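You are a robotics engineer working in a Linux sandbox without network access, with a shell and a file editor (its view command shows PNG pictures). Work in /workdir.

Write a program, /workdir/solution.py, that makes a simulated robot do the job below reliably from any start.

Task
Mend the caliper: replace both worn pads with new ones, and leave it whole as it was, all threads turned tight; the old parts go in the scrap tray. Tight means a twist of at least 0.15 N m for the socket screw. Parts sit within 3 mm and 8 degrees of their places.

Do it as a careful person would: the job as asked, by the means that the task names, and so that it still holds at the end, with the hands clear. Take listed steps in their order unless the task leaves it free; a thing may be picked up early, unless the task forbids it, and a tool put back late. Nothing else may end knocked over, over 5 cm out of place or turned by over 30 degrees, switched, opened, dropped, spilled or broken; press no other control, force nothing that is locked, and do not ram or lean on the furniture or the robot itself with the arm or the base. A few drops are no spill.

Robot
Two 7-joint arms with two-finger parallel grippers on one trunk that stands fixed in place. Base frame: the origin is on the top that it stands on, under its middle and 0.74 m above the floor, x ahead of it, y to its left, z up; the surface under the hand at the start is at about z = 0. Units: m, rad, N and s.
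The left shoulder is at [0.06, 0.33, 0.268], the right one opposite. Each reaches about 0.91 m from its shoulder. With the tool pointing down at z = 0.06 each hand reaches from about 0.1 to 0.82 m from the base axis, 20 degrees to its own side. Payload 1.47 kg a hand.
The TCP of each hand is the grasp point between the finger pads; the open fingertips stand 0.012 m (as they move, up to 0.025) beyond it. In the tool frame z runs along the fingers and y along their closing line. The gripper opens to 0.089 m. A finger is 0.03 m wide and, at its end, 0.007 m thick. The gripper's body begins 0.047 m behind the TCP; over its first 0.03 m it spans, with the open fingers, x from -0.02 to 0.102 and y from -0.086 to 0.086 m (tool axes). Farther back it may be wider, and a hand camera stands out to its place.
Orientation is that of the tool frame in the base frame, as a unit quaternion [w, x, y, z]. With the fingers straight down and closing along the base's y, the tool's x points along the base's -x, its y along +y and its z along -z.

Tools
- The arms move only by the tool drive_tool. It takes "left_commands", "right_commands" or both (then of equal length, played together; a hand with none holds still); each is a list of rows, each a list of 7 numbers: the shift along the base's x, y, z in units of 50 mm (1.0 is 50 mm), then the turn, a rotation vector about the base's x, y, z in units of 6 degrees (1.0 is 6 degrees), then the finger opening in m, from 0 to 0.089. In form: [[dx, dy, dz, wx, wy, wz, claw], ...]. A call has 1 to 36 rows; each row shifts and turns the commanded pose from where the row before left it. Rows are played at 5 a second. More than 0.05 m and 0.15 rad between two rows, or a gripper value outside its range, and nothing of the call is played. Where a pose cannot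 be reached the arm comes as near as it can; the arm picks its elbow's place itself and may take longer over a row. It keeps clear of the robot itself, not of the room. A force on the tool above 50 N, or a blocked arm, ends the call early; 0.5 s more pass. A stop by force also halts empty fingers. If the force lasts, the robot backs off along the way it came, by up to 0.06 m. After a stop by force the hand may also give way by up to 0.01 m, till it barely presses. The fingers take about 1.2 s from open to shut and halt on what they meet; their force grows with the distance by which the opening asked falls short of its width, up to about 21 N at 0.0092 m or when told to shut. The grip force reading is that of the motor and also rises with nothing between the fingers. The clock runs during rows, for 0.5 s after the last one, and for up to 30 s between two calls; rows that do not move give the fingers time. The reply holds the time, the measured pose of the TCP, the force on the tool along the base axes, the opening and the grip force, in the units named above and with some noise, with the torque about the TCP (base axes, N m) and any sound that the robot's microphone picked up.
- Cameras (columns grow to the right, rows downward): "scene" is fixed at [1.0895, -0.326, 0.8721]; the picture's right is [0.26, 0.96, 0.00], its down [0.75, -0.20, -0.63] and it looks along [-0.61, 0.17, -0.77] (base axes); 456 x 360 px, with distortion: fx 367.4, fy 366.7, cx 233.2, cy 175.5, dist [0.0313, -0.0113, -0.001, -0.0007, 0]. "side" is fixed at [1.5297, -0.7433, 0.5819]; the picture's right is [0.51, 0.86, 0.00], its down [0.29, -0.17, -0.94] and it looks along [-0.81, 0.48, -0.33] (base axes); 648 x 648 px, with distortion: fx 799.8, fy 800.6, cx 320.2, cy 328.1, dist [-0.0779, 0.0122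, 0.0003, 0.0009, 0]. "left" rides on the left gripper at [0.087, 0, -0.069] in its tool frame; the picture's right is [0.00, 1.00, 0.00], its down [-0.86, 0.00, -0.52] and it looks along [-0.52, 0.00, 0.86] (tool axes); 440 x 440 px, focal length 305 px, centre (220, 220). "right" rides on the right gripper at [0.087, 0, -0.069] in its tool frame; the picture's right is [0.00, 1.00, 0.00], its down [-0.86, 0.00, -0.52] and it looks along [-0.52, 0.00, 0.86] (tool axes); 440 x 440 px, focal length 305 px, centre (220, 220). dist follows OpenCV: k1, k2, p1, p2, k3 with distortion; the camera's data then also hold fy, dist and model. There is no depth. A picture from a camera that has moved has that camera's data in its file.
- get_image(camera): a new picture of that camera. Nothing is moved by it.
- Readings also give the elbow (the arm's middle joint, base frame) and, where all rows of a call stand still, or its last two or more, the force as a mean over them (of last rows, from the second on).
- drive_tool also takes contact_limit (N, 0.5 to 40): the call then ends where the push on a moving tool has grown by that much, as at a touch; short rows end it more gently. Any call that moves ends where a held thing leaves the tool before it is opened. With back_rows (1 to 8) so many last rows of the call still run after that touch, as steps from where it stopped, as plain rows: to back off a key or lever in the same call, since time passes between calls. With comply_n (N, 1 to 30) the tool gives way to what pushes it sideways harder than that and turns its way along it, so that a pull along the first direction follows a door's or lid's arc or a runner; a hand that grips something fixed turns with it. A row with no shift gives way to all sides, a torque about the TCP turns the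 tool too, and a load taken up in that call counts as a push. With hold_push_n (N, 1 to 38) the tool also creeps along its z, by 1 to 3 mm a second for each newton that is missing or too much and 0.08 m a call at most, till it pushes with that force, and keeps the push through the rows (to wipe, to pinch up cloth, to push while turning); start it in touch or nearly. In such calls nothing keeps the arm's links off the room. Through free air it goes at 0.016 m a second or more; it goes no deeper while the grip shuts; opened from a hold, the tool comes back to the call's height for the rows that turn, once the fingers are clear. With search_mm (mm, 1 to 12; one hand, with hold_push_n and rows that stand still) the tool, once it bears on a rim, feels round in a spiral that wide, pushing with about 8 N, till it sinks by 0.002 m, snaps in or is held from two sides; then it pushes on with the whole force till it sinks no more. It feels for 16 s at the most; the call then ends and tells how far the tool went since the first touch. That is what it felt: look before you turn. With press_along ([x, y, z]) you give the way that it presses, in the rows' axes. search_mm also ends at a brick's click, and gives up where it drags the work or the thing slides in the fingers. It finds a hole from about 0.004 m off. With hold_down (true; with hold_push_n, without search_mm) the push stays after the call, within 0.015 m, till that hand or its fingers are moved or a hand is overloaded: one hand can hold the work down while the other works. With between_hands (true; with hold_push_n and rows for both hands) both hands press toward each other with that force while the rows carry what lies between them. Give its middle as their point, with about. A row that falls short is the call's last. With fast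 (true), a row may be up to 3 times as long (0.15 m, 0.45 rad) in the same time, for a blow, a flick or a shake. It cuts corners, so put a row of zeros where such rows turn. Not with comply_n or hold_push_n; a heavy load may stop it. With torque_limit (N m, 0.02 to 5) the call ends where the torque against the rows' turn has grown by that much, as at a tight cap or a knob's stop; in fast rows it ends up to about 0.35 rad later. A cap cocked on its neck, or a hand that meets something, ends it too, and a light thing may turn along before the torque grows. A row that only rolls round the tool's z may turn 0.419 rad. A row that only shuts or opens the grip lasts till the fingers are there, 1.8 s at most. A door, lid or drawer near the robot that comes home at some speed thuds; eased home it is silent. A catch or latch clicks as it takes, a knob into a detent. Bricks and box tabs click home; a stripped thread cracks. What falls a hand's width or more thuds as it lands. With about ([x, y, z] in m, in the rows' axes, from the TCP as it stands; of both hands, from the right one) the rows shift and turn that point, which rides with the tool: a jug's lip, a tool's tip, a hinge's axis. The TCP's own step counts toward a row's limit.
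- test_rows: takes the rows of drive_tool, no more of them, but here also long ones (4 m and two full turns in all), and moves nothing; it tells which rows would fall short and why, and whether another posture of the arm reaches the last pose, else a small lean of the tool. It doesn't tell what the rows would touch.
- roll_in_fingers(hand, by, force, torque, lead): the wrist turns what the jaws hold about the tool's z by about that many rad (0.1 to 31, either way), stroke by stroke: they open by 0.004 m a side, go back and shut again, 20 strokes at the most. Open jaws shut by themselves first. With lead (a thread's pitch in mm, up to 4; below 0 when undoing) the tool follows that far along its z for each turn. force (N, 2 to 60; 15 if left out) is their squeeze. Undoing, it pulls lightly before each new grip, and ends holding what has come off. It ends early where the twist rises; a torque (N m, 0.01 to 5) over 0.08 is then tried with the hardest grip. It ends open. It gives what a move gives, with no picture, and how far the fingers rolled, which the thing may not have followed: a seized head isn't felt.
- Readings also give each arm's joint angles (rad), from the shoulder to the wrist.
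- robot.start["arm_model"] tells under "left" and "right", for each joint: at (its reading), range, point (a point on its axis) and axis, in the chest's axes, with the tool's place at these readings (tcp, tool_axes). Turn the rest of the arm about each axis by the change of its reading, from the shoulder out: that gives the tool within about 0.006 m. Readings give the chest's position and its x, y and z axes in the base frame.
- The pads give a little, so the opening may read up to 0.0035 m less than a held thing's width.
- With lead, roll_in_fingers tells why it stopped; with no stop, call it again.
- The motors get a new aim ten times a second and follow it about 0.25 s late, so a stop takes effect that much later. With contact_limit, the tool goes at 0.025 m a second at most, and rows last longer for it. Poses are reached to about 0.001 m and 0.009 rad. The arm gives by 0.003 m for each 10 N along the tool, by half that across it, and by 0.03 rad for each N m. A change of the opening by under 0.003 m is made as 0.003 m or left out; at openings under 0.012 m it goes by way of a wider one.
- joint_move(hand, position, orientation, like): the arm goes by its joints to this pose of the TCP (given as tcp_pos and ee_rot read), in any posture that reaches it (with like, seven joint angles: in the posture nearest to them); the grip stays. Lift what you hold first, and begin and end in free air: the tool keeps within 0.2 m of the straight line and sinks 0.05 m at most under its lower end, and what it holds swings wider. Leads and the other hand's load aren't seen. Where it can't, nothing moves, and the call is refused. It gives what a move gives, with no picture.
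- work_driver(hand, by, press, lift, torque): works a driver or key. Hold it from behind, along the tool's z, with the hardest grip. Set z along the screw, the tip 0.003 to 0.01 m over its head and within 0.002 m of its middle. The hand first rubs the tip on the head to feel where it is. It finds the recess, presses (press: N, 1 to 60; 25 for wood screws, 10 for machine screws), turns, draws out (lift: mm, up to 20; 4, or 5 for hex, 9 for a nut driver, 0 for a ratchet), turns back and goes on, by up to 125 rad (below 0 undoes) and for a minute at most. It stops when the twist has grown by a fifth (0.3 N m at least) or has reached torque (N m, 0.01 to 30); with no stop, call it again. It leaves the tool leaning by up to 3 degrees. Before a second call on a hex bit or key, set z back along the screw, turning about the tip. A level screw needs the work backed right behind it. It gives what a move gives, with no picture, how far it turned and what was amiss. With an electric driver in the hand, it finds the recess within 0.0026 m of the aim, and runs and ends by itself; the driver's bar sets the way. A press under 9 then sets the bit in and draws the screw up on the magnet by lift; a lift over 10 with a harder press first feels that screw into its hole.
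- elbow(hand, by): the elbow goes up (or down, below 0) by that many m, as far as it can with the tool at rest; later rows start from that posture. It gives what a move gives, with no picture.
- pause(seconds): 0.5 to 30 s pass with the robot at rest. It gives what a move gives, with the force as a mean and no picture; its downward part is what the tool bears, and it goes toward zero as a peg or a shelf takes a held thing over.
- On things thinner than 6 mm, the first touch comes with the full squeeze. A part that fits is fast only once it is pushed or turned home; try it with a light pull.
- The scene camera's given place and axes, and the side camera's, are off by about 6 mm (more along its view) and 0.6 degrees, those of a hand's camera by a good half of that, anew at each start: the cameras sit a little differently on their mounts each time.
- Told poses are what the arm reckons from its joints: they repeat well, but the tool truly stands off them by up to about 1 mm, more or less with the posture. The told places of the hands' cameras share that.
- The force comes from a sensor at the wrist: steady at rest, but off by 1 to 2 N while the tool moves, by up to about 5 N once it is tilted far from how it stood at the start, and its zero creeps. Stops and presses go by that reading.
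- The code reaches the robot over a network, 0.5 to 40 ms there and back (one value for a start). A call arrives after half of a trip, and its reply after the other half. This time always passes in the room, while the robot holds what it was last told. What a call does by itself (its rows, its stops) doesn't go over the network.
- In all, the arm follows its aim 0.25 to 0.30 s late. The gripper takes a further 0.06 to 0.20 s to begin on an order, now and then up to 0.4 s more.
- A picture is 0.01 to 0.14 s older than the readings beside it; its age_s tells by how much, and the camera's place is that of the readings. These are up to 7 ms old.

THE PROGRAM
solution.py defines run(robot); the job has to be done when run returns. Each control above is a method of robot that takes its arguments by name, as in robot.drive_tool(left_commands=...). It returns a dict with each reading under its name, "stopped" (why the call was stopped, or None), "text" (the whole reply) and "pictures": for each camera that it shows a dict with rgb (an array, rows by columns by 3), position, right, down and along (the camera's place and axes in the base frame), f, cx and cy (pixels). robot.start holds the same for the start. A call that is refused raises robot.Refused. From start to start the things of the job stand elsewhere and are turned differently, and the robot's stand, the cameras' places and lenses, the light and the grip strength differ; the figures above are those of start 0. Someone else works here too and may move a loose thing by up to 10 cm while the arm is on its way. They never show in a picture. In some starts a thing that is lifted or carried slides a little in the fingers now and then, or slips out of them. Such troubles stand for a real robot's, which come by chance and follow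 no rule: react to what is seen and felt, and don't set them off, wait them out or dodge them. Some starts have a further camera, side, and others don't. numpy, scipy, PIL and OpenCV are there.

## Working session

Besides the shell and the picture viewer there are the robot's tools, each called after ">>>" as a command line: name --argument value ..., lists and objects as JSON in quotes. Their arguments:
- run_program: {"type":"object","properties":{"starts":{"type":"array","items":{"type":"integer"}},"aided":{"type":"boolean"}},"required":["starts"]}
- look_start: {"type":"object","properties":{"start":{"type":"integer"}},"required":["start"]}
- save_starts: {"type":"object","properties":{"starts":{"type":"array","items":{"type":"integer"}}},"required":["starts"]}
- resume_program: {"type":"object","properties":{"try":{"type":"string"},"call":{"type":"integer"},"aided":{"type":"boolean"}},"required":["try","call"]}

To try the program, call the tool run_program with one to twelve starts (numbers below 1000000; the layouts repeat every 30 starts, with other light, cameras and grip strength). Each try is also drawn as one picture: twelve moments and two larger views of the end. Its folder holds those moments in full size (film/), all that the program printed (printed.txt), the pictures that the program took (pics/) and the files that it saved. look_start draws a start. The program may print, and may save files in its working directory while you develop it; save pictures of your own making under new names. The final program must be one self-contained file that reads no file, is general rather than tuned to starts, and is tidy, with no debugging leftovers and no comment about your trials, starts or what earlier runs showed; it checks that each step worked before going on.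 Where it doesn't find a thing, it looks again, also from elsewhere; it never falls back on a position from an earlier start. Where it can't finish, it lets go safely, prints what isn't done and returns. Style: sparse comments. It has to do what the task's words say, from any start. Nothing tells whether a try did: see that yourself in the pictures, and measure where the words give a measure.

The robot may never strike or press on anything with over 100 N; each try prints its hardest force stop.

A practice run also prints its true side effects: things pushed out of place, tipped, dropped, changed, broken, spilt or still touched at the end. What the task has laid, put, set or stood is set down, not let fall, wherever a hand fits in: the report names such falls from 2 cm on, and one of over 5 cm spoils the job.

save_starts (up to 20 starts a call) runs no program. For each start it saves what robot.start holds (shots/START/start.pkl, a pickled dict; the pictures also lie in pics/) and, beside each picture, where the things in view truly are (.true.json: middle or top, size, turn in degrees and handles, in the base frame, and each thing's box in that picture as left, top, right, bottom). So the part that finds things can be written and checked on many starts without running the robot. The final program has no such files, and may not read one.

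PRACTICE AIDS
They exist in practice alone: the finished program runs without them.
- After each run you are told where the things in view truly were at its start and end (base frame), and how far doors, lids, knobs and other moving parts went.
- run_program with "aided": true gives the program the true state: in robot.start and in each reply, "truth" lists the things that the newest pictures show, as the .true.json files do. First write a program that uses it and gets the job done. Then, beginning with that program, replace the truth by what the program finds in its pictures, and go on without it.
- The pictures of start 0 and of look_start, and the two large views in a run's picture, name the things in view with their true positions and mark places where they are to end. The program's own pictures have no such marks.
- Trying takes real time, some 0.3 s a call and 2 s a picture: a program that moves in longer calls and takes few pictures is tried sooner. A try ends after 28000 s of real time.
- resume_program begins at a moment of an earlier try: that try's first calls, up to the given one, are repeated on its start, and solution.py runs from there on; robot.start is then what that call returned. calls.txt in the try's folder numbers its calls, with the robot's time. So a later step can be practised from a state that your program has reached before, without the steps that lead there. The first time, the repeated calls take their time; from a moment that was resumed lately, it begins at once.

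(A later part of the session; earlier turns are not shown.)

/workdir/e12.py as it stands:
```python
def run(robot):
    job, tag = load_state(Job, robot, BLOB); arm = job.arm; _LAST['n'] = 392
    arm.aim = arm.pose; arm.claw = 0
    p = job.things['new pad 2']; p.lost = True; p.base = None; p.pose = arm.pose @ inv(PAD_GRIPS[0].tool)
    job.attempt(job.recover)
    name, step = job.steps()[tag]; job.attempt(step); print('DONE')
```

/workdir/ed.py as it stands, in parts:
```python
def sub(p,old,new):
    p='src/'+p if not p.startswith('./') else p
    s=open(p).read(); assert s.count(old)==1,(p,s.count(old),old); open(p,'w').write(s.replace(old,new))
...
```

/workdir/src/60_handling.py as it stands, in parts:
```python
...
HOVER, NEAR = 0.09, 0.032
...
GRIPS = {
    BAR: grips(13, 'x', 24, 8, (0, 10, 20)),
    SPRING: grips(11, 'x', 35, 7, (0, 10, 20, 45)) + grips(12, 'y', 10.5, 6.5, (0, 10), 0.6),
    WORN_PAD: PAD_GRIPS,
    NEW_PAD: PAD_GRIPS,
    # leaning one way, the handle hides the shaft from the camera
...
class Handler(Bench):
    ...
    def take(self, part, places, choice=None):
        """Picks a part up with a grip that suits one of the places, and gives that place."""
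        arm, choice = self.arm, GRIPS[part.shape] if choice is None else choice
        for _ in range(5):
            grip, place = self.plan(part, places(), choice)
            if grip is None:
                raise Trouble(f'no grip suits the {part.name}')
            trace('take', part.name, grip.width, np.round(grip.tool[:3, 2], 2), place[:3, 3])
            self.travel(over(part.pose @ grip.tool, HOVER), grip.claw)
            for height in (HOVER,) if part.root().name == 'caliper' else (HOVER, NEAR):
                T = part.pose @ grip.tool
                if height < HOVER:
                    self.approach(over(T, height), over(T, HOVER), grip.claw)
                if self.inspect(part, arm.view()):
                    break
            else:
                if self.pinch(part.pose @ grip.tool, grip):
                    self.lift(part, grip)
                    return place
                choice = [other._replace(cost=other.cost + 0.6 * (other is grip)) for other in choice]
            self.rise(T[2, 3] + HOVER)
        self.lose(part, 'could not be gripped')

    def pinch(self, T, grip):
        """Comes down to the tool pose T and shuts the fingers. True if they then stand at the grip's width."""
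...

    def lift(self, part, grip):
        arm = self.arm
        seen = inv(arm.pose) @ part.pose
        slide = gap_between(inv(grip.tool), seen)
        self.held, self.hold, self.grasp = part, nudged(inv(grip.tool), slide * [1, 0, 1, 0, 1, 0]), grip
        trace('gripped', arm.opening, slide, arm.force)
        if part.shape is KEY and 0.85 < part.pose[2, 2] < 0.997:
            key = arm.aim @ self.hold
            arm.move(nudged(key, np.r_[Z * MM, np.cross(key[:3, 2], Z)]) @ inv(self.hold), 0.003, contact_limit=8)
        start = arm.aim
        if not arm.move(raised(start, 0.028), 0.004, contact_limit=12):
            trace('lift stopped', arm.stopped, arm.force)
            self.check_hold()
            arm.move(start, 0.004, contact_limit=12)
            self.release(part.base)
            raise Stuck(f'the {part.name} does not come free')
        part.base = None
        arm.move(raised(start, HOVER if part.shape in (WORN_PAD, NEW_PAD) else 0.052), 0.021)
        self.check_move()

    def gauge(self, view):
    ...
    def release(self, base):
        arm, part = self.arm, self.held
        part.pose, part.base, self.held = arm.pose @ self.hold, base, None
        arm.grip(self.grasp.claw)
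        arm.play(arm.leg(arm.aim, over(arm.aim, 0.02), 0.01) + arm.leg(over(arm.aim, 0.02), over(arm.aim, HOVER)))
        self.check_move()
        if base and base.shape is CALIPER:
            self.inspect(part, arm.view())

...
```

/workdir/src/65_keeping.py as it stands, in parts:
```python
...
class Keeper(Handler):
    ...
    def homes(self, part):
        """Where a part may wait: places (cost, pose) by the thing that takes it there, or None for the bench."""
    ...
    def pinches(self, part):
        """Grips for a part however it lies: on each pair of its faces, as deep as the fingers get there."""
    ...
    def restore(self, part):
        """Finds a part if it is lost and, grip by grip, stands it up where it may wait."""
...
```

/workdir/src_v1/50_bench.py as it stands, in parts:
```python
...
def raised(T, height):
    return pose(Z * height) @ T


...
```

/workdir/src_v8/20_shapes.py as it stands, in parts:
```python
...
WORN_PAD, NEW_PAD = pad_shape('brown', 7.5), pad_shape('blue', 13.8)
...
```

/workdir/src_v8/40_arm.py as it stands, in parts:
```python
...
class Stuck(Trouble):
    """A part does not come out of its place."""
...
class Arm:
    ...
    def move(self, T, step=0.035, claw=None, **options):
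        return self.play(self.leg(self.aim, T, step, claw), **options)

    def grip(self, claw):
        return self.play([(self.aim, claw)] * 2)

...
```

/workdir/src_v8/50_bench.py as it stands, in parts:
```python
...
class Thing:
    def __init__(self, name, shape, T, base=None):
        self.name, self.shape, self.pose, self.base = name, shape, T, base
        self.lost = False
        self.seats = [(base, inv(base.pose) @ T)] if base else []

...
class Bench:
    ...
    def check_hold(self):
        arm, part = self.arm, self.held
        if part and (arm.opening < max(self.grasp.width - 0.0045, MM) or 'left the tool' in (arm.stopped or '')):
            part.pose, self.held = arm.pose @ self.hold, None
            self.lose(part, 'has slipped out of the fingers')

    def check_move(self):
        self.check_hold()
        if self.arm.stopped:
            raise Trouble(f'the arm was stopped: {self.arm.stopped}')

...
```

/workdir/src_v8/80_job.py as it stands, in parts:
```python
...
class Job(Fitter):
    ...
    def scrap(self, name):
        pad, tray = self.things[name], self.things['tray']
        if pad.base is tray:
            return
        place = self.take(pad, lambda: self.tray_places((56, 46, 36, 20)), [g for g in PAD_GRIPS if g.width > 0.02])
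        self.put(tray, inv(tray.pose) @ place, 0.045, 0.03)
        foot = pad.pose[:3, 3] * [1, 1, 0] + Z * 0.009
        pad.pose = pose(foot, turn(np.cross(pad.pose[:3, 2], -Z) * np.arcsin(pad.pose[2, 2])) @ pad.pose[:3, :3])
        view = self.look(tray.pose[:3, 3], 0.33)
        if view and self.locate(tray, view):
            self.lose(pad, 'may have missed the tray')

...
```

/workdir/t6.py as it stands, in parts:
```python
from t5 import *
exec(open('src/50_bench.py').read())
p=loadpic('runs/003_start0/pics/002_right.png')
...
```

```bash
cd /workdir && cat t38.py; for r in 060 061 065; do python3 t38.py $r; done | cut -c1-230; grep -c "does not come free" runs/06[015]_*/log.txt | grep -v ':0'
```

```text
import glob,re,sys
for f in sorted(glob.glob('runs/%s*/log.txt'%sys.argv[1])):
    out=None
    for l in open(f):
        if '=====' in l:
            if out: print(f[14:17],' '.join(out)[:230])
            out=[l.split()[-3][:4]+l.split()[-1]] if 'screw' in l else None
        if out is None: continue
        if '] stroke' in l: out.append('%.1f'%float(re.findall(r'[-\d.]+',l.split('stroke')[1].split(']')[0])[2])+('!' if 'stopped' in l else ''))
        if '] felt' in l: out.append('f%.1f'%(1000*float(l.split()[3])))
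        if 'gripped' in l: out.append('G')
        if 'TROUBLE' in l: out.append('TR')
    if out: print(f[14:17],' '.join(out)[:230])
163 undo1 G f-0.4 f0.4 0.4 1.5 2.6 3.4 4.7 10.8 f-0.4 f6.4 6.3 6.6 6.4 f-0.4 f7.7
163 undo2 f-0.4 f0.5 0.1 1.3 2.3 3.1 4.5 5.5 6.2 6.8 f4.6 f8.0
163 tigh1 G f-0.3 f7.9 7.4 6.4 5.3 4.3 3.6 2.5 1.4 0.6 -0.4! f-0.1 f0.4
163 tigh2 f-0.4 f8.0 7.2 6.4 5.5 4.4 6.1 4.8 3.8 3.0 1.9! f0.6 f0.2
167 undo1 G f-0.3 f0.2 0.6 1.5 2.6 3.4 4.6 5.5 6.4 7.0 7.0 f-0.5 f8.0
167 undo2 f-0.2 f0.4 1.0 1.8 2.8 3.8 5.2 5.9 12.0 f-0.2 f7.7 7.7 f-0.1 f8.1
167 tigh1 G f-0.4 f8.0 6.5 8.7 7.7 12.5 f0.0 f4.2 2.8 1.6 0.4 -0.3! f-0.4 f0.5
167 tigh2 f-0.1 f7.9 6.5 5.4 4.2 3.4 2.1 1.6 0.3 4.6! f-0.6 f0.5 -0.2! G f0.0 f0.3 f0.4
173 undo1 G f0.0 f0.4 0.5 1.6 2.7 3.5 8.0 f-0.1 f4.9 5.1 10.7 G f-0.6 f6.4 6.9 7.0 7.2 f-0.1 f8.2
173 undo2 f-0.5 f0.4 0.6 1.8 2.8 3.5 4.9 5.7 6.5 7.0 f-0.2 f8.1
173 tigh1 G f-0.2 f7.7 6.1 5.2 4.3 2.9 1.9 0.8 -0.4 -0.5! f-0.5 f0.6
173 tigh2 f0.1 f8.0 6.5 9.9 f0.2 f6.0 4.3 3.4 2.4 1.2 0.1 -0.3! f-0.8 f0.3
180 undo1 G f0.1 f0.5 0.5 1.5 2.9 3.6 4.5 5.2 6.4 6.8 f0.0 f7.8
180 undo2 f-0.7 f0.5 0.7 1.9 2.9 3.8 4.7 5.8 6.7 7.1 f-0.1 f8.0
180 tigh1 G f-0.0 f8.2 6.4 5.6 4.2 3.2 2.1 1.3 0.2 -0.2! f-0.2 f0.1
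180 tigh2 f0.1 f8.0 6.6 5.6 5.1 3.6 2.4 1.7 0.6 -0.3! f-0.6 f0.5
181 undo1 G f-0.2 f0.7 0.9 2.1 3.1 4.2 5.0 6.0 7.1 7.2 f0.0 f7.8
181 undo2 f-0.5 f0.8 f0.8 1.1 1.8 2.9 3.7 5.1 6.2 7.0 7.3 f-0.4 f7.7
181 tigh1 G f-0.8 f7.8 6.1 5.0 3.9 2.6 1.7 0.3 -0.4 -0.7! f-0.8 f0.2
181 tigh2 f-0.7 f7.7 6.1 5.1 4.0 3.0 1.6 0.5 -0.4 -0.8! f-1.0 f0.6
182 undo1 G f0.2 f0.3 0.5 1.8 2.7 3.5 4.6 5.6 6.4 6.7 f-0.4 f8.0
182 undo2 f0.3 f0.5 f0.5 0.9 8.5 f-0.4 f2.3 2.5 7.3 f-0.4 f3.8 4.5 5.2 6.1 7.2 7.1 f-0.9 f8.0
182 tigh1 G f0.0 f12.2 f-0.8 f7.8 6.3 5.3 6.3 3.1 2.2 0.8 -0.1 -1.1! f-0.4 f0.2
182 tigh2 f2.5 f7.9 6.6 5.4 4.3 3.1 2.0 1.1 -0.1 -0.5! f2.4 f0.5
183 undo1 G f0.6 f0.6 0.7 1.6 2.8 3.6 4.7 5.6 6.8 6.9 f-0.2 f7.9
183 undo2 f0.1 f0.6 4.6 f0.1 f0.4 0.6 1.2 2.3 3.3 3.6 4.8 5.3 6.4 6.0 f0.0 f7.9
183 tigh1 G f-0.4 f8.1 6.5 5.4 4.3 3.0 2.1 1.0 -0.1 -0.5! f0.2 f0.6
183 tigh2 f0.2 f7.7 6.2 5.3 4.0 3.0 1.7 0.9 -0.3 -0.9! f0.3 f0.1
184 undo1 G f0.0 f0.0 0.4 1.5 2.6 3.5 4.3 5.4 6.6 6.8 6.8 f-0.0 f7.8
184 undo2 f-0.2 f0.3 0.7 1.8 2.8 3.6 4.9 5.9 6.8 7.0 f-0.2 f7.7
184 tigh1 G f0.1 f8.0 6.3 5.2 4.2 3.0 2.0 1.0 0.0 -0.4! f-0.5 f0.6 f0.6
184 tigh2 f-0.1 f7.7 6.2 5.1 4.2 3.0 2.1 0.9 -0.4 -0.5! f0.2 f0.3
185 undo1 G f-0.1 f0.3 0.4 1.5 2.0 2.5 3.5 4.0 4.5 5.0 5.6 f0.7 f6.9 7.0 7.2 f-0.1 f7.5 7.3 7.1 f-0.1 f8.0
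185 undo2 f-0.4 f0.4 0.5 1.2 1.8 2.2 2.8 3.5 4.4 5.1 5.5 5.7 f0.1 f6.6 6.8 7.1 7.5 f0.1 f7.7
185 tigh1 G f1.0 f8.0 6.4 5.5 4.3 3.8 2.9 2.4 1.5 0.9 0.2 -0.6 -1.5 -1.7! f-0.6 f0.6 f0.6
185 tigh2 f0.2 f8.0 6.5 5.6 4.7 3.9 2.9 2.1 1.4 0.5 -0.4 -0.8! f-0.5 f0.3
186 undo1 G f-0.4 f0.5 0.7 1.4 8.4 f-0.5 f3.6 3.8 9.4 f2.5 f4.7 5.2 5.6 6.3 10.3 f3.0 f7.8 7.4 f1.0 f7.9
186 undo2 G f-1.5 f0.3 0.8 1.9 2.8 3.7 4.9 5.8 6.9 9.7 f-0.4 f7.9
186 tigh1 G f0.1 f7.8 6.3 5.2 4.2 3.2 2.1 1.1 0.0 -0.4! f-0.5 f0.3
186 tigh2 f0.4 f8.1 6.5 5.5 8.2 f1.7 f5.1 3.7 2.4 1.4 0.3 0.1! f0.2 f0.6
187 undo1 G f0.1 f0.3 f0.3 0.6 1.7 2.7 3.5 5.2 5.3 6.5 6.9 f-0.1 f7.8
187 undo2 f0.2 f0.2 0.6 1.7 2.6 3.6 4.6 5.5 6.7 6.8 6.7 f0.3 f8.0
187 tigh1 G f0.3 f7.9 7.0 5.7 5.1 4.0 3.1 2.3 1.7 0.8 -0.4! f-0.0 f3.6 f0.3 f0.3
187 tigh2 f-0.4 f8.1 6.7 5.9 5.0 4.3 3.3 3.0 2.1 2.0 0.1 -0.1! f-0.2 f2.9 f0.6
188 undo1 G f0.1 f0.3 0.6 1.8 2.9 3.8 4.6 5.9 6.6 7.3 f-0.1 f8.3
188 undo2 f0.2 f0.2 0.8 1.6 2.8 3.7 4.9 5.5 6.6 7.0 7.3 f-0.4 f8.1
188 tigh1 G f0.4 f7.8 6.1 5.1 4.0 3.2 2.2 1.2 0.1 -0.2! f-0.2 f0.7
188 tigh2 f-0.0 f8.1 6.3 5.2 4.4 3.5 2.3 1.3 0.1 -0.2! f-0.1 f0.5
189 undo1 G f-0.1 f0.1 0.6 1.3 2.5 3.1 4.3 5.3 6.2 5.8 5.8 f-0.0 f8.0
189 undo2 f-0.2 f0.4 0.4 1.5 2.6 3.5 4.5 5.6 6.2 6.4 f0.4 f7.7
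189 tigh1 G f-0.2 f8.2 6.4 5.3 3.9 2.9 1.9 0.7 -0.6 -0.8! f0.3 f0.2
189 tigh2 f0.1 f7.5 6.0 4.8 3.8 2.8 1.5 0.6 -0.6 -1.0! f-0.1 f0.2
190 undo1 G f0.2 f0.4 0.4 1.7 2.5 3.4 4.8 5.5 6.7 7.1 f-0.4 f8.0
190 undo2 f0.2 f0.5 0.4 1.4 2.4 3.6 4.6 5.7 6.7 6.8 f-0.4 f7.9
190 tigh1 G f-0.5 f7.7 6.5 5.5 4.3 3.1 2.2 1.1 -0.1 -0.3! f-0.5 f0.6
190 tigh2 f-0.2 f7.8 6.5 5.6 4.5 3.4 2.2 1.2 0.2 -0.2! f-0.4 f0.2
191 undo1 G f0.1 f0.1 0.3 1.4 2.4 3.4 4.3 9.8 f-0.9 f5.8 6.3 7.3 7.3 f-0.5 f8.0
191 undo2 f-0.0 f0.4 0.9 1.7 7.2 G f-1.0 f2.7 2.9 4.1 5.1 10.3 f-0.4 f6.1 6.4 10.3 G f-0.5 f8.0 7.4 f0.4 f7.8
192 undo1 G f0.1 f0.3 0.6 1.6 2.7 9.5 f-0.5 f3.8 4.3 5.2 6.3 7.2 7.3 f0.5 f7.9
192 undo2 f-0.5 f0.4 0.6 1.7 2.8 3.8 4.9 5.9 6.7 7.3 f0.1 f7.9
192 tigh1 G G f0.3 f8.0 6.6 5.6 4.6 3.6 2.4 1.4 0.4 0.0! f-0.6 f0.6 f0.6
192 tigh2 f0.4 f7.9 6.2 5.3 10.3 f-0.3 f5.0 3.4 2.3 5.2 f-0.0 f1.9 0.5 -0.0! f-0.5 f0.5 f0.5
193 undo1 G f-0.4 f0.3 0.7 1.7 2.9 3.7 4.8 5.6 6.5 6.9 f-0.1 f7.6
193 undo2 f-0.5 f0.6 1.1 1.9 3.0 4.0 4.9 5.8 7.1 7.2 f-0.5 f8.1
193 tigh1 G f-0.3 f7.8 6.6 5.6 4.5 3.3 2.2 1.4 0.2 -0.2! f-0.1 f0.5
193 tigh2 f0.1 f7.9 7.0 5.5 4.4 3.3 2.2 1.2 0.1 -0.3! f-0.4 f0.5
194 undo1 G f0.9 f0.3 0.1 0.4 0.8 1.1 1.2 1.7 1.8 2.1 2.7 2.7 2.9 3.1 3.4 4.0 4.1 4.0 4.0 4.3 4.5 4.5 5.2 5.1 5.3 f0.8 f8.0
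194 undo2 f-0.5 f0.5 1.0 1.9 2.4 2.8 3.9 4.8 5.7 6.6 7.0 f0.7 f7.9
194 tigh1 G f0.7 f8.2 6.7 6.6 6.0 5.5 5.1 4.8 4.4 3.9 3.6 3.0 2.9 2.2 1.5 1.3 1.1 0.3 0.1 -0.2 -0.9 -1.2 -1.1! f0.8 f0.6
194 tigh2 f0.2 f7.8 5.6 4.6 3.9 3.2 2.7 2.4 1.8 1.6 1.2 0.3 -0.5 -0.6 -1.1 -1.7 -2.0 -3.1 -0.4! f0.4 f0.3 -0.2! f0.7 f0.2
195 undo1 G f-0.2 f0.6 0.9 1.7 2.7 4.0 4.9 5.8 7.0 7.0 f-0.6 f7.7
195 undo2 f0.4 f0.5 0.6 1.5 2.6 3.5 4.8 5.6 6.7 7.1 f-0.4 f8.0
195 tigh1 G f-0.4 f8.1 6.7 5.5 4.4 3.4 2.3 1.2 0.3 -0.1! f-0.0 f0.6
195 tigh2 f-0.0 f8.2 6.6 5.5 4.4 3.3 2.2 1.2 0.1 -0.2! f-0.1 f0.5
196 undo1 G f0.1 f0.5 0.4 1.7 2.5 3.4 4.3 5.5 6.2 6.5 f0.2 f8.0
196 undo2 f-0.1 f0.5 0.6 1.5 2.5 3.5 4.5 5.6 6.5 6.6 f-0.6 f8.2
196 tigh1 G f0.6 f7.9 6.2 5.1 3.9 2.9 1.8 0.5 -0.6 -0.6! f-0.8 f0.3
196 tigh2 f-0.1 f7.7 6.3 5.0 3.9 3.1 1.7 0.7 -0.2 -0.8! f-0.8 f0.6
197 undo1 G f-0.6 f0.4 0.8 1.6 2.6 8.5 G TR G G G f-2.7 f4.4 8.5 TR G G G f-1.9 f4.4 4.9 5.9 6.9 10.9 f0.6 f7.9 7.4 f0.1 f8.1
197 undo2 G f-0.9 f0.3 0.6 1.5 2.5 3.5 4.3 5.5 6.4 6.5 f0.2 f7.9
197 tigh1 G f-0.4 f7.8 6.4 5.4 4.2 3.0 2.3 1.0 -0.0 -0.3! f0.1 f0.1
197 tigh2 f-0.5 f8.0 6.3 8.2 7.2 6.3 f-0.0 f4.0 2.3 5.7 f1.0 f2.1 0.4 -0.4! f-0.4 f0.6 f0.6
198 undo1 G f-0.2 f0.2 0.5 1.5 2.5 3.9 9.6 f-0.7 f5.1 5.6 7.0 7.7 13.8 G f-0.5 f7.9 7.5 f0.3 f7.9
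198 undo2 f-0.6 f0.7 f0.7 0.7 4.9 f-0.7 f2.1 2.6 3.2 8.4 f-0.7 f4.6 5.3 5.9 7.1 13.0 f-0.8 f7.8 7.1 G f-0.7 f8.2
198 tigh1 G f-0.5 f7.9 6.3 5.2 9.3 f-0.1 f5.2 3.5 2.6 1.3 0.5 3.3! f-0.4 f5.6 5.0! f-0.2 f0.3 -0.5! f-0.4 f0.3
198 tigh2 G f-0.0 f7.9 6.2 5.0 4.1 2.9 1.8 0.7 -0.3 -0.6! f-0.8 f0.5
199 undo1 G f0.0 f0.6 0.7 1.5 2.6 6.7 f0.1 f4.5 5.1 5.8 10.0 f0.1 f7.8 7.2 f-0.5 f8.1
199 undo2 f-0.9 f0.6 0.8 1.9 3.1 4.0 4.7 5.9 7.1 7.4 f0.1 f11.8 f-1.1 f8.2
199 tigh1 G f-0.1 f8.0 6.4 5.2 4.4 3.2 2.2 1.1 0.2 -0.2! f-0.0 f0.7
199 tigh2 f-0.6 f7.9 6.3 5.1 4.3 3.3 2.3 1.1 -0.0 -0.1! f-0.2 f0.1
200 undo1 G f0.2 f0.6 0.5 1.6 2.6 3.7 4.7 5.7 6.9 7.1 f-0.6 f7.8
200 undo2 f0.2 f0.5 0.9 1.9 2.7 3.9 4.7 5.6 7.0 7.2 f0.3 f7.9
200 tigh1 G f-0.0 f7.8 6.1 5.4 4.3 3.3 2.5 1.3 0.3 -0.5! f-0.2 f0.5 f0.5
200 tigh2 f-0.1 f8.1 6.5 5.8 4.9 6.0 2.8 1.7 0.9 -0.1 -0.1! f0.1 f0.9 f0.4
201 undo1 G f-0.2 f0.5 0.8 1.8 2.8 7.3 f1.2 f4.7 5.2 9.8 f1.6 f6.5 6.9 7.1 f0.6 f7.8
201 undo2 f-0.1 f0.7 0.9 1.6 4.9 5.9 6.4 7.6 11.5 f0.0 f7.4 7.2 7.0 f-0.1 f8.0
201 tigh1 G TR TR TR TR TR TR
202 undo1 G f-0.2 f0.6 1.6 2.1 3.3 4.4 5.3 6.3 7.5 7.5 f0.3 f8.0
202 undo2 f-0.0 f0.4 f0.4 0.8 1.9 2.7 3.9 4.7 5.8 6.8 7.1 f-0.5 f8.0
202 tigh1 G f0.9 f7.7 6.3 5.1 4.1 2.9 1.9 1.0 -0.2 -0.4! f-0.4 f0.2 f0.2
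202 tigh2 f-0.1 f8.0 6.3 5.6 4.9 3.5 2.6 1.9 2.8 -0.5 1.8! f-0.4 f2.3 f0.5
203 undo1 G f-0.7 f0.3 0.5 1.5 2.4 3.2 4.2 5.2 6.2 6.9 f-0.5 f8.1
203 undo2 f-0.2 f0.4 0.5 1.3 2.5 3.3 4.5 5.4 6.4 6.5 f-0.9 f8.3
203 tigh1 G f0.0 f8.0 6.3 5.1 4.2 3.3 2.1 1.0 -0.1 -0.4! f-0.0 f0.5
203 tigh2 f-0.5 f7.8 6.5 5.6 4.7 3.1 2.0 0.9 -0.3 -0.5! f-0.5 f0.3
204 undo1 G f-0.3 f0.7 f0.7 0.5 1.8 2.8 3.9 4.7 5.9 6.8 7.1 f-0.1 f7.9
204 undo2 f4.1 f0.6 f0.6 0.9 6.1 G f0.3 f2.1 2.2 3.3 4.2 5.2 6.1 7.1 7.1 f-0.7 f8.1
204 tigh1 G f1.0 f7.9 6.6 5.2 4.3 3.2 2.3 1.1 -0.1 -0.5! f2.0 f0.7 f0.7
204 tigh2 f2.4 f8.2 6.4 5.6 4.4 3.5 2.4 5.8 G f-1.6 f2.3 1.0 -0.0! f2.5 f0.5
205 undo1 G f1.6 f0.4 0.6 1.7 2.7 3.7 4.6 5.7 6.8 7.3 f1.1 f8.1
205 undo2 f0.4 f0.2 0.4 1.3 2.3 3.5 4.5 6.4 5.5 6.3 6.8 f2.1 f7.9
205 tigh1 G f1.4 f7.7 6.0 5.0 4.0 2.9 1.5 0.7 -0.5 -0.8! f-0.2 f0.2
205 tigh2 f0.1 f8.0 6.5 5.6 4.3 3.4 2.3 1.5 0.1 -0.3! f-0.3 f0.5
206 undo1 G f-0.4 f0.4 0.7 2.0 3.1 4.1 4.8 5.9 6.9 7.2 f0.0 f7.9
206 undo2 f0.3 f0.2 0.6 1.7 2.6 3.8 4.6 5.6 6.6 7.1 7.1 f0.1 f7.9
206 tigh1 G f0.1 f8.3 6.5 5.7 4.3 3.3 2.2 1.0 0.1 -0.5! f-0.9 f0.5
206 tigh2 f0.3 f7.5 6.2 5.1 4.2 2.9 1.7 0.6 -0.2 -0.6! f-0.3 f0.4
207 undo1 G f0.1 f0.3 0.4 1.4 2.4 3.8 4.6 5.7 6.8 7.2 f-0.3 f7.9
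207 undo2 f1.8 f0.5 f0.5 0.5 1.4 2.3 3.5 4.6 8.8 f1.9 f6.1 9.5 10.1 10.1! G f0.2 f8.0
207 tigh1 G f0.4 f7.8 6.5 5.3 4.1 3.2 2.1 7.0 f-0.2 f2.5 1.1 -0.1! -0.1! f-0.6 f0.9
207 tigh2 f0.1 f8.0 6.3 5.4 4.5 3.3 2.4 3.8 2.9 2.8! G G f-0.5 f0.5
208 undo1 G f-0.5 f0.5 1.2 2.2 3.1 3.9 5.0 5.9 6.7 7.0 f-0.7 f7.8
208 undo2 f-0.1 f0.6 f0.6 1.2 2.3 2.6 3.6 4.9 5.3 6.3 7.2 7.0 f-0.6 f7.9
208 tigh1 G f0.1 f7.9 f7.9 7.7 7.3 6.0 5.2 4.0 3.2 3.5 1.7 1.5 -0.1 -0.5! f-0.0 f-0.0 f4.8 f0.6 f0.6
208 tigh2 f-0.3 f7.9 7.4 6.2 6.2 5.7 5.1 5.0 2.8 4.1 2.4 4.3 0.8 -0.2 -0.5! f-0.6 f-0.6 f5.6 f1.1 f0.8
209 undo1 G G f1.1 f0.7 0.2 0.5 0.7 1.1 1.4 1.9 2.0 1.9 2.4 2.1 2.3 7.3 f0.2 f3.6 3.4 3.5 3.3 3.4 3.7 3.6 9.5 f1.1 f4.8 4.7 4.4 4.9 4.7 5.1 5.3 5.4 5.0 5.5 f1.0 f7.0 6.5 12.2 f2.9 f7.3 7.1 13.6 f0.9 f7.9 9.3 7.7 10.9 f0.3 f8.0 7.1
209 undo2 f-0.8 f0.3 0.4 0.6 0.8 0.9 2.8 3.6 3.7 3.7 4.4 4.8 5.0 4.7 4.4 f2.1 f7.8 7.0 f1.9 f7.6
209 tigh1 G f0.2 f7.4 10.8 f1.1 f7.5 10.4 G f0.4 f7.6 6.1 6.0 5.5 4.9 4.5 3.4 2.9 5.8 G f0.4 f6.3 5.1 4.2 3.8 3.4 2.8 2.2 1.5 0.9 0.4 -0.0 -0.7 -1.6 -1.9 -2.5 -2.6! f-0.2 f0.3
209 tigh2 f-0.4 f7.8 5.4 4.0 2.6 1.3 -0.1 -1.5 3.2 f-0.1 f2.9 0.7 -0.8 -2.2 -2.3! f0.1 f0.3
210 undo1 G f0.2 f0.3 0.5 1.4 2.5 6.7 f-0.2 f4.4 5.1 5.9 6.9 7.3 f0.0 f7.8
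210 undo2 f-0.4 f0.5 0.8 1.9 2.9 3.7 4.9 5.8 6.9 7.2 f-0.8 f7.9
210 tigh1 G f0.2 f7.9 6.3 5.2 4.2 3.3 1.9 3.6 2.3 2.3! f-0.1 f0.2
210 tigh2 G f-0.5 f8.0 6.5 8.7 11.0 f-0.2 f4.8 3.0 2.3 0.9 0.1 -0.2! f-0.6 f0.4
runs/065_start207/log.txt:2
```

```bash
cd /workdir && cat > solution.py <<'EOF'
import numpy as np
def run(robot):
    r = robot.start
    print(r['right_tcp_pos'], r['right_wrist_force'], r['right_opening'])
    for k in range(26):
        r = robot.drive_tool(right_commands=[[0,0,0.02,0,0,0,0],[0]*7,[0]*7], contact_limit=12)
        print(k, r['right_tcp_pos'], r['right_wrist_force'], r['right_moment'], r['right_opening'], r['stopped'])
        if r['right_wrist_force'][2] < -15: break
    robot.get_image(camera='right')
EOF
cat src/40_arm.py | sed -n 60,200p
```

```text
        self.points, self.axes = at(chest, model['point']), np.array(model['axis']) @ chest[:3, :3].T
        self.axes /= norm(self.axes, axis=1, keepdims=True)
        self.shoulder = self.points[1]
        self.mount = np.eye(4)
        self.note(robot.start)
        self.home, self.aim, self.claw = self.pose, self.pose, OPEN

    def note(self, reply):
        def reading(name):
            return np.array(reply[f'{self.side}_{name}'], float)

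        self.pose = pose(reading('tcp_pos'), Rotation.from_quat(np.roll(reading('ee_rot'), -1)).as_matrix())
        self.joints, self.opening = reading('joint angles'), float(reading('opening'))
        self.force = reading('mean force' if f'{self.side}_mean force' in reply else 'wrist_force')
        self.moment = reading('moment')
        self.stopped = reply['stopped']
        return reply

    def chain(self, joints):
        """The tool's pose and each joint's point and axis at these angles."""
        T, points, axes = np.eye(4), [], []
        for point, axis, angle in zip(self.points, self.axes, joints - self.zero):
            points.append(T[:3, :3] @ point + T[:3, 3])
            axes.append(T[:3, :3] @ axis)
            R = turn(axis * angle)
            T = T @ pose(point - R @ point, R)
        return T @ self.home, np.array(points), np.array(axes)

    def posture(self, T, seed=None, roll=2.7, pull=0.0):
        """Joint angles for the pose T with room to every limit, or None: those next to seed, or with the elbow up."""
        wrist = at(T, -0.247 * Z) - self.shoulder
        if norm(wrist) > 0.73:
            return None
        if seed is None:
            heading = np.arctan2(wrist[1], wrist[0]) * self.axes[0, 2]
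            for bend in (0.8, -0.9):
                seed = np.array([heading, 2 * norm(wrist) - 0.8, 0, 3.4 - 2.8 * norm(wrist), 0, bend, 0])
                own, _, axes = self.chain(seed)
                seed[6] = yaw_of(inv(own) @ T) * (axes[6] @ own[:3, 2])
                joints = self.posture(T, seed, roll, 0.01)
                if joints is not None:
                    break
            return joints
        joints = np.array(seed, float)
        for _ in range(30):
            own, points, axes = self.chain(joints)
            miss = gap_between(own, T) * [1, 1, 1, 0.3, 0.3, 0.3]
            J = np.vstack([np.cross(axes, own[:3, 3] - points).T, 0.3 * axes.T, pull * np.eye(7)[2]])
            step = np.linalg.solve(J.T @ J + 1e-5 * np.eye(7), J.T @ np.r_[miss, -pull * joints[2]])
            joints += step / max(1, norm(step) / 0.5)
            if norm(step) < 0.005:
                break
        joints[6] = wrap(joints[6])
        lo, hi = self.limits.T + [[0.06], [-0.06]]
        good = norm(miss) < 0.002 and (joints > lo).all() and (joints < hi).all()
        return joints if good and abs(joints[6]) < roll and joints[3] > 0.7 else None

    def link_balls(self, joints):
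        tool, points, axes = self.chain(joints)
        wrist, flange = points[4], at(tool, -0.247 * Z)
        root = wrist - axes[4] * (axes[4] @ (wrist - points[3]))
        bracket = self.shoulder - np.sign(self.shoulder[1]) * axes[1] * 0.085
        out = (points[2] - self.shoulder) * 0.42
        way = [bracket, bracket + out, self.shoulder + out, points[2], points[3], root, wrist, flange]
        radii = (0.05, 0.05, 0.051, 0.078, 0.07, 0.058, 0.066)
        return tool, np.array([np.r_[a + (b - a) * k / 4, r] for a, b, r in zip(way, way[1:], radii) for k in range(5)])

    def jump(self, T, joints):
        """Goes by the joints to the pose T in the given posture."""
        middle = (self.joints + joints) / 2
        if norm(self.chain(middle)[0][:3, 3] - (self.pose + T)[:3, 3] / 2) > 0.17:
            self.jump(self.chain(middle)[0], middle)
            if self.stopped:
                return
        quaternion = np.roll(Rotation.from_matrix(T[:3, :3]).as_quat(), 1)
        try:
            self.note(self.robot.joint_move(hand=self.side, position=T[:3, 3].tolist(),
                                            orientation=quaternion.tolist(), like=list(map(float, joints))))
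            self.aim = self.pose if self.stopped else T
        except self.robot.Refused:
            self.follow([self.chain(between)[0] for between in np.linspace(self.joints, joints, 12)[1:-1]] + [T])

    def follow(self, poses):
        self.play([step for A, B in zip([self.aim] + poses, poses) for step in self.leg(A, B)])

    def play(self, steps, **options):
        """Plays steps, each a pose and an opening. True if nothing stopped them."""
        for first in range(0, len(steps), 36):
            poses, claws = zip(*steps[first:first + 36])
            rows = [(gap_between(A, B) / np.repeat([0.05, rad(6)], 3)).tolist() + [float(claw)]
                    for A, B, claw in zip((self.aim,) + poses, poses, claws)]
            self.note(self.robot.drive_tool(**{f'{self.side}_commands': rows}, **options))
            self.aim, self.claw = poses[-1], claws[-1]
            if self.stopped:
                self.aim = self.pose
                return False
        return True

    def leg(self, A, B, step=0.035, claw=None):
        """Steps on the straight way from A to B."""
        gap = gap_between(A, B)
        count = int(np.ceil(max(norm(gap[:3]) / step, norm(gap[3:]) / 0.14, 1e-6) - 1e-9))
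        return [(nudged(A, gap * k / count), self.claw if claw is None else claw) for k in range(1, count + 1)]

    def roll(self, A, angle, step=0.4):
        """Steps that turn A about the upright through its TCP."""
        count = int(np.ceil(abs(angle) / step))
        return [(nudged(A, np.r_[0, 0, 0, 0, 0, angle * k / count]), self.claw) for k in range(1, count + 1)]

    def move(self, T, step=0.035, claw=None, **options):
        return self.play(self.leg(self.aim, T, step, claw), **options)

    def grip(self, claw):
        return self.play([(self.aim, claw)] * 2)

    def rest(self):
        return self.play([(self.aim, self.claw)] * 3)

    def settle(self, T, point, within):
        """Trims the arm's pose until a point that rides with the tool is where T puts it."""
        for _ in range(4):
            miss = at(T, point) - at(self.pose, point)
            if norm(miss[:2]) < within or norm(miss) > 0.006:
                break
            trace('  settle', miss * 1000)
            self.aim = pose(at(self.pose, point) - at(self.aim, point)) @ self.aim
            self.play([(T, self.claw)] * 2)

    def view(self):
        picture = self.robot.get_image(camera=self.side)['pictures'][self.side]
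        return View(picture, self.mount, placed(self.pose, finger_boxes(self.opening)))
```

>>> resume_program --try "065_start207" --call 186

```text
start 207: the program ran to its end; ended at 404 s after 27 calls; force stops 0; side effects: cal bar is still touched; picture: runs/066_start207/film.png
truly, at the start (base frame, m): new brake pad middle [0.771, -0.308, 0.04], turned 161.0 degrees; pad spring middle [0.512, -0.124, 0.099], turned 135.0 degrees; new brake pad middle [0.755, -0.354, 0.04], turned 161.0 degrees; pad spring middle [0.478, -0.158, 0.099], turned 135.0 degrees; retaining bar middle [0.495, -0.141, 0.119], turned 135.0 degrees; socket screw middle [0.536, -0.1, 0.114], turned 135.0 degrees; socket screw middle [0.454, -0.182, 0.114], turned 135.0 degrees; worn pad middle [0.511, -0.125, 0.072], turned 135.0 degrees; worn pad middle [0.479, -0.157, 0.072], turned -45.0 degrees; scrap tray top [0.229, 0.006, 0.004], turned 131.0 degrees; brake caliper middle [0.495, -0.141, 0.072], turned 135.0 degrees; leaflet middle [0.333, -0.461, 0.133], turned 129.0 degrees
truly, at the end (base frame, m): new brake pad middle [0.771, -0.308, 0.04], turned 161.0 degrees; pad spring middle [0.512, -0.124, 0.099], turned 135.0 degrees; new brake pad middle [0.755, -0.354, 0.04], turned 161.0 degrees; pad spring middle [0.478, -0.158, 0.099], turned 135.0 degrees; retaining bar middle [0.494, -0.142, 0.131], turned 135.0 degrees; socket screw middle [0.536, -0.1, 0.127], turned 11.0 degrees; socket screw middle [0.454, -0.183, 0.127], turned 174.0 degrees; worn pad middle [0.511, -0.125, 0.072], turned 135.0 degrees; worn pad middle [0.479, -0.157, 0.072], turned -45.0 degrees; scrap tray top [0.229, 0.006, 0.004], turned 131.0 degrees; brake caliper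 middle [0.495, -0.141, 0.072], turned 135.0 degrees; key holder middle [0.573, -0.399, 0.018], turned 142.0 degrees; hex key middle [0.599, -0.422, 0.054], turned -128.0 degrees; scrap tray middle [0.229, 0.006, 0.015], turned 131.0 degrees; leaflet middle [0.333, -0.461, 0.133], turned 129.0 degrees; pad holder middle [0.763, -0.329, 0.013], turned 161.0 degrees
[0.4948, -0.1405, 0.1395] [1.1, -0.2, 0.0] 0.0239
0 [0.4943, -0.1408, 0.1403] [0.3, -0.2, -0.7] [-0.02, 0.02, -0.03] 0.0239 None
1 [0.4943, -0.1406, 0.1413] [0.3, 0.2, -3.2] [-0.04, 0.03, -0.01] 0.0239 None
2 [0.4944, -0.1405, 0.1426] [0.3, 0.0, -3.2] [-0.02, 0.05, -0.01] 0.0239 None
3 [0.4943, -0.1407, 0.1435] [0.1, 0.3, -3.3] [-0.03, 0.01, -0.02] 0.0239 None
4 [0.4945, -0.1407, 0.1445] [0.2, 0.1, -3.4] [0.01, 0.02, 0.0] 0.0239 None
5 [0.4943, -0.1408, 0.1454] [0.0, -0.3, -3.4] [0.05, 0.01, 0.0] 0.0239 None
6 [0.4942, -0.1408, 0.1466] [-0.1, 0.1, -3.1] [-0.01, -0.01, 0.0] 0.0239 None
7 [0.494, -0.1409, 0.147] [-0.2, -0.1, -4.8] [0.07, -0.02, -0.02] 0.0239 None
8 [0.4952, -0.1403, 0.1511] [2.0, -0.6, 4.1] [-0.09, 0.15, 0.02] 0.0239 None
9 [0.4949, -0.1402, 0.1511] [1.5, -0.3, 3.6] [0.06, -0.01, -0.01] 0.0239 None
10 [0.4946, -0.1402, 0.1507] [0.8, 0.5, 2.1] [0.1, -0.11, 0.03] 0.0239 None
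11 [0.4941, -0.1406, 0.1507] [1.5, -1.0, 2.1] [-0.02, -0.06, 0.03] 0.0239 None
12 [0.4941, -0.1406, 0.1507] [0.5, -1.1, 0.2] [0.13, -0.13, -0.07] 0.0239 None
13 [0.4941, -0.1406, 0.1507] [1.1, -0.1, -2.7] [0.07, -0.03, -0.04] 0.0239 None
14 [0.494, -0.1406, 0.1524] [0.9, -0.1, -3.6] [0.06, 0.03, -0.03] 0.0239 None
15 [0.4941, -0.1406, 0.1533] [0.6, -0.3, -3.3] [0.06, 0.03, -0.02] 0.0239 None
16 [0.4942, -0.1407, 0.1543] [0.1, -0.3, -3.0] [0.03, 0.03, -0.01] 0.0239 None
17 [0.4941, -0.1407, 0.1555] [-0.1, -0.2, -3.2] [0.03, 0.01, -0.01] 0.0239 None
18 [0.4941, -0.1407, 0.1564] [0.3, 0.2, -3.1] [-0.03, 0.06, 0.0] 0.0239 None
19 [0.4941, -0.1409, 0.1577] [0.0, 0.0, -3.1] [0.0, 0.03, -0.01] 0.0239 None
20 [0.4941, -0.141, 0.1583] [-0.3, -0.3, -3.1] [0.06, -0.04, 0.0] 0.0239 None
21 [0.494, -0.1407, 0.1594] [-0.4, -0.4, -3.5] [0.07, -0.06, 0.0] 0.0239 None
22 [0.4942, -0.1408, 0.1604] [-0.3, -0.2, -3.4] [0.03, -0.04, -0.01] 0.0239 None
23 [0.494, -0.141, 0.1614] [0.2, -0.1, -3.4] [0.02, 0.04, 0.0] 0.0239 None
24 [0.494, -0.1411, 0.1623] [0.2, -0.1, -3.0] [0.02, 0.03, -0.01] 0.0239 None
25 [0.4942, -0.1409, 0.163] [0.0, -0.2, -3.2] [0.03, 0.0, 0.0] 0.0239 None
```

```bash
cd /workdir && cp -r src src_v9 && cat > p34.py <<'EOF'
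from ed import sub
sub('src/50_bench.py', "        self.lost = False\n", "        self.lost, self.fell = False, False\n")
sub('src/50_bench.py', "            part.pose, self.held = arm.pose @ self.hold, None\n", "            part.pose, part.fell, self.held = arm.pose @ self.hold, True, None\n")
sub('src/60_handling.py', "        part.pose, part.base, self.held = arm.pose @ self.hold, base, None\n", "        part.pose, part.base, part.fell, self.held = arm.pose @ self.hold, base, False, None\n")
sub('src/60_handling.py', """        arm, choice = self.arm, GRIPS[part.shape] if choice is None else choice
        for _ in range(5):
""", """        arm, choice, tugs = self.arm, GRIPS[part.shape] if choice is None else choice, 0
        for _ in range(6):
""")
sub('src/60_handling.py', """                if self.pinch(part.pose @ grip.tool, grip):
                    self.lift(part, grip)
                    return place
                choice = [other._replace(cost=other.cost + 0.6 * (other is grip)) for other in choice]
""", """                if not self.pinch(part.pose @ grip.tool, grip):
                    choice = [other._replace(cost=other.cost + 0.6 * (other is grip)) for other in choice]
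                elif self.lift(part, grip):
                    return place
                elif (tugs := tugs + 1) == 3:
                    raise Stuck(f'the {part.name} does not come free')
""")
sub('src/60_handling.py', """    def lift(self, part, grip):
""", """    def lift(self, part, grip):
        \"\"\"Draws a gripped part up gently. If something holds it back, lets go of it again and gives False.\"\"\"
""")
sub('src/60_handling.py', """            raise Stuck(f'the {part.name} does not come free')
        part.base = None
        arm.move(raised(start, HOVER if part.shape in (WORN_PAD, NEW_PAD) else 0.052), 0.021)
        self.check_move()
""", """            return False
        part.base = None
        arm.move(raised(start, HOVER if part.shape in (WORN_PAD, NEW_PAD) else 0.052), 0.021)
        self.check_move()
        return True
""")
sub('src/80_job.py', """        if pad.base is tray:
            return
""", """        if pad.base is tray:
            if pad.fell:
                pad.fell = False
                self.take(pad, lambda: self.homes(pad)[tray], self.pinches(pad))
                self.restore(pad)
            return
""")
EOF
python3 p34.py && cat e12.py e4.py th.sh build.py; sed -n 1,60p e10.py
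```

```text
_play = Arm.play
def play(self, steps, **kw):
    j0, T0 = self.joints.copy(), self.aim
    r = _play(self, steps, **kw)
    plan = self.posture(self.pose, self.joints, 3.1)
    trace('PLAY', len(steps), self.joints, plan, 'room', JOB.room([self.joints], self.opening), plan is not None and JOB.room([plan], self.opening))
    REC.append((j0, T0, [T for T, _ in steps], self.joints.copy())); pickle.dump((REC, self.robot.start['arm_model']), open('rec.pkl', 'wb'))
    return r
Arm.play = play
REC = []
def run(robot):
    global JOB
    job, tag = load_state(Job, robot, BLOB); JOB = job
    for k, (name, step) in list(enumerate(job.steps()))[tag:tag + 3]:
        trace('=====', k, name); job.attempt(step)Traceback (most recent call last):
  File "/workdir/p34.py", line 2, in <module>
    sub('src/50_bench.py', "        self.lost = False\n", "        self.lost, self.fell = False, False\n")
    ~~~^^^^^^^^^^^^^^^^^^^^^^^^^^^^^^^^^^^^^^^^^^^^^^^^^^^^^^^^^^^^^^^^^^^^^^^^^^^^^^^^^^^^^^^^^^^^^^^^^^^
  File "/workdir/ed.py", line 3, in sub
    s=open(p).read(); assert s.count(old)==1,(p,s.count(old),old); open(p,'w').write(s.replace(old,new))
      ~~~~^^^
FileNotFoundError: [Errno 2] No such file or directory: 'src/src/50_bench.py'
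```

```bash
cd /workdir && sed -i "s#'src/#'#g" p34.py && python3 p34.py && cat e12.py; echo ------; cat e4.py; echo -----; cat th.sh; echo -----; cat build.py; echo ----; cat e11.py | head -70
```

```text
def run(robot):
    job, tag = load_state(Job, robot, BLOB); arm = job.arm; _LAST['n'] = 392
    arm.aim = arm.pose; arm.claw = 0
    p = job.things['new pad 2']; p.lost = True; p.base = None; p.pose = arm.pose @ inv(PAD_GRIPS[0].tool)
    job.attempt(job.recover)
    name, step = job.steps()[tag]; job.attempt(step); print('DONE')
------
def run(robot): dev_run(robot)
-----
#!/bin/bash
# th.sh state.pkl SEED "names"
( echo "SEED = $2; NAMES = $3; XMAX = ${4:-0.75}"; cat e8.py ) > e_tmp.py
if [ "$1" = - ]; then python3 build.py e_tmp.py; else python3 build.py e_tmp.py $1; fi
-----
import sys,glob,base64,re
src=''.join(open(f).read() for f in sorted(glob.glob('src/*.py')))
if len(sys.argv)>1 and sys.argv[1]!='final':
    src+=open('devtail.py').read()
    if len(sys.argv)>2: src+='\nBLOB=%r\n'%base64.b64encode(open(sys.argv[2],'rb').read()).decode()
    src+=open(sys.argv[1]).read()
else:
    src=re.sub(r' as trouble:\n(\s*trace\()',r':\n\1',src)
    src=''.join(l for l in src.splitlines(True) if not re.match(r'\s*trace\(',l))
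    assert 'trace' not in src
compile(src,'s','exec'); open('solution.py','w').write(src); print(src.count('\n'),'lines')
----
def run(robot):
    job, tag = load_state(Job, robot, BLOB); arm = job.arm; _LAST['n'] = 258
    arm.aim = arm.pose; job.hold = inv(job.grasp.tool)
    job.draw_key(HEAD_TOP + 0.023)
    first, last = job.ready_key(1, 1); rise = job.feel_screw(1, 0); head = job.head(1)
    def ease(way):
        for _ in range(12):
            if -way * arm.moment[2] > 0.08:
                yaw = job.key_yaw(0); arm.play(job.arc(job.tip(arm.aim), yaw, yaw - way * 0.04) * 2); trace('eased', arm.moment, arm.opening)
    job.stroke(head, rise, first, last, 0.14, torque_limit=0.15); trace(arm.opening); arm.rest(); trace(arm.moment); ease(1); arm.view()
    if MODE == 'b':
        for amount in (1.0, 3.0):
            job.stroke(head, rise, first + amount, first, 0.14, torque_limit=0.15); arm.view()
            job.stroke(head, rise, first, last, 0.14, torque_limit=0.15); trace(arm.opening, np.degrees(job.key_yaw(first + 3) - first)); arm.rest(); ease(1); arm.view()
        job.stroke(head, rise, first, last, 0.14, torque_limit=0.15); trace(arm.opening, np.degrees(job.key_yaw(first + 3) - first)); arm.rest(); ease(1); arm.view()
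    job.draw_key(HEAD_TOP + 0.025); job.attempt(job.return_key)
    try: job.set_aside('bar')
    except Trouble as e: trace('TROUBLE', e)
```

```bash
cd /workdir && cat e8.py; cat devtail.py | head -90
```

```text
def throw(job, part, rng):
    arm = job.arm; src = part.pose[:3, 3].copy()
    dst = job.things['caliper' if part.root().name != 'caliper' else 'tray' if part.shape is WORN_PAD else 'rack'].pose[:3, 3]
    if part.shape is KEY: job.take_key()
    else: job.take(part, lambda: [(0, part.pose)])
    for _ in range(200):
        a = rng.uniform(0, 6.3); p = src + (dst - src) * rng.uniform(0, 1) + rng.uniform(0.03, 0.2) * np.array([np.cos(a), np.sin(a), 0])
        p[2] = rng.uniform(0.13, 0.24)
        T = pose(p) @ spin(Z * rng.uniform(0, 6.3)) @ DOWN @ spin(Y * rng.uniform(-0.5, 0.9)) @ spin(X * rng.uniform(-0.5, 0.5))
        q = arm.posture(T)
        if p[0] < XMAX and q is not None and job.room([q], 0.089, True) > 0.02 and job.route(T, arm.opening): break
    job.travel(T)
    trace('FORCED DROP', part.name, p)
    arm.grip(OPEN); arm.grip(0); arm.opening = 0
    job.check_hold()
def run(robot):
    if 'BLOB' in globals(): job, tag = load_state(Job, robot, BLOB)
    else:
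        job = Job(Spy(robot)); job.attempt(job.prepare); save_state(job, 0)
    rng = np.random.default_rng(SEED); res = []
    for name in NAMES:
        part = job.things[name]; t0 = _LAST.get('t', 0); thrown = []
        def step():
            if not thrown:
                thrown.append(1); throw(job, part, rng)
            if part.shape is KEY: job.return_key()
            elif part.shape is WORN_PAD: job.scrap(name)
            elif not (part.base or upright(part.pose)): raise Trouble('not upright')
        try:
            job.attempt(step); res.append((name, 'OK', round(_LAST['t'] - t0))); save_state(job, 0)
        except Exception:
            print(traceback.format_exc()[-600:]); res.append((name, 'FAIL')); job.arm.view(); job.fixed_views()
            if job.held or part.shape is KEY: break
            del job.things[name]
            NAMES[:] = [n if n != name else next(m for m in NAMES if m in job.things) for n in NAMES] if any(m in job.things for m in NAMES) else []
    print(res)

# ---- development only
import pickle, base64, traceback, time as _time
np.set_printoptions(precision=4, suppress=True, linewidth=200)
_LAST = {}
def trace(*a):
    out = []
    for x in a:
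        if isinstance(x, np.ndarray) and x.shape == (6,): x = np.round(x * 1000, 1)
        if isinstance(x, (float, np.floating)): x = round(float(x), 4)
        if isinstance(x, str) and x.startswith('stopped in row'): x = x[:70].replace('the force on the tool changed by as m', 'TOUCH')
        out.append(x)
    head = '[%d %.0fs]' % (_LAST.get('n', 0), _LAST.get('t', 0))
    with open('log.txt', 'a') as f: print(head, *out, file=f)
    if str(a[0]) in ('TROUBLE', 'FORCED DROP') and _LAST.get('said') != str(out):
        _LAST['said'] = str(out); print(head, *out)
class Spy:
    def __init__(s, robot, extra=None):
        s._r = robot; s.Refused = robot.Refused; s.start = dict(extra or {}); s.start.update(robot.start)
        if extra: s.start['pictures'] = extra['pictures']
    def __getattr__(s, k):
        f = getattr(s._r, k)
        def g(**kw):
            r = f(**kw); _LAST['n'] = _LAST.get('n', 0) + 1; _LAST['t'] = r.get('t', _LAST.get('t', 0))
            for t in (r.get('truth') or []) if k == 'get_image' else []:
                if 'centre' in t:
                    key = (t['name'], tuple(t['centre']), t.get('yaw'))
                    if key not in _LAST.setdefault('seen', set()):
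                        _LAST['seen'].add(key); _LAST['n'] > 16 and trace('     TRUE', t['name'], t['centre'], t.get('yaw'), t.get('size'))
            ex = [l for l in r['text'].split('\n') if l and not l.startswith(('left_', 'right_', 'chest', 't:', 'stops so far', 'hardest press', 'left joints', 'right joints'))]
            hp = [l for l in r['text'].split('\n') if l.startswith('hardest press')]
            if hp and hp != _LAST.get('hp'): _LAST['hp'] = hp; trace('TROUBLE', 'ARM PRESS', hp[0])
            if ex and k != 'get_image': trace('  <%s>' % k, ' | '.join(ex)[:330].replace('the force on the tool changed by as much as was asked; the commanded pose now lies on the row\'s line, as far along as the tool got', 'TOUCH'))
            return r
        return g
SHAPES = {k: v for k, v in globals().items() if isinstance(v, Shape)}
def save_state(job, tag):
    name = lambda s: next(k for k, v in SHAPES.items() if v is s)
    st = dict(n=_LAST['n'], side=job.arm.side, mount=job.arm.mount, home=job.arm.home, claw=job.arm.claw, aim=job.arm.aim,
              things=[(t.name, name(t.shape), t.pose, t.base and t.base.name) for t in job.things.values()],
              seats={t.name: [(b.name, T) for b, T in t.seats] for t in job.things.values()}, lost=[t.name for t in job.things.values() if t.lost], held=job.held and job.held.name, hold=job.hold, grasp=tuple(getattr(job, 'grasp', ()) or ()), tag=tag,
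              start={k: (v if k != 'pictures' else dict.fromkeys(v)) for k, v in job.robot.start.items() if k in ('arm_model', 'pictures')})
    pickle.dump(st, open('state_%03d.pkl' % _LAST['n'], 'wb')); trace('STATE', tag)
def load_state(cls, robot, blob):
    st = pickle.loads(base64.b64decode(blob)); _LAST['n'] = st['n']
    job = cls(Spy(robot, st['start'])); job.arm = a = [a for a in job.arms if a.side == st['side']][0]
    a.mount, a.home, a.claw, a.aim = st['mount'], st['home'], st['claw'], st['aim']
    for n, s, T, b in st['things']: job.add(n, SHAPES[s], T)
    for n, s, T, b in st['things']: job.things[n].base = b and job.things[b]
    job.held, job.hold = st['held'] and job.things[st['held']], st['hold']
    for t in job.things.values():
        t.seats = [(job.things[b], T) for b, T in st['seats'][t.name]] if 'seats' in st else [(t.base, inv(t.base.pose) @ t.pose)] if t.base else []
    for n in st.get('lost', ()): job.things[n].lost = True
    if len(st['grasp']) == 5: job.grasp = Grip(*st['grasp'])
    return job, st['tag']

def dev_run(robot, stop=99):
    if 'BLOB' in globals():
        job, tag = load_state(Job, robot, BLOB); first = 0 if isinstance(tag, str) else tag
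    else:
        job = Job(Spy(robot)); job.attempt(job.prepare); first = 0; save_state(job, 0)
        for t in job.things.values(): trace(t.name, t.pose[:3, 3], np.degrees(yaw_of(t.pose)))
    try:
        for k, (name, step) in list(enumerate(job.steps()))[first:stop]:
            trace('=====', k, name); _LAST['step'] = k; job.attempt(step); save_state(job, k + 1)
        job.withdraw(); print('ALL DONE')
    except Exception:
        trace(traceback.format_exc()); print(traceback.format_exc()[-300:]); job.arm.view(); job.fixed_views()
```

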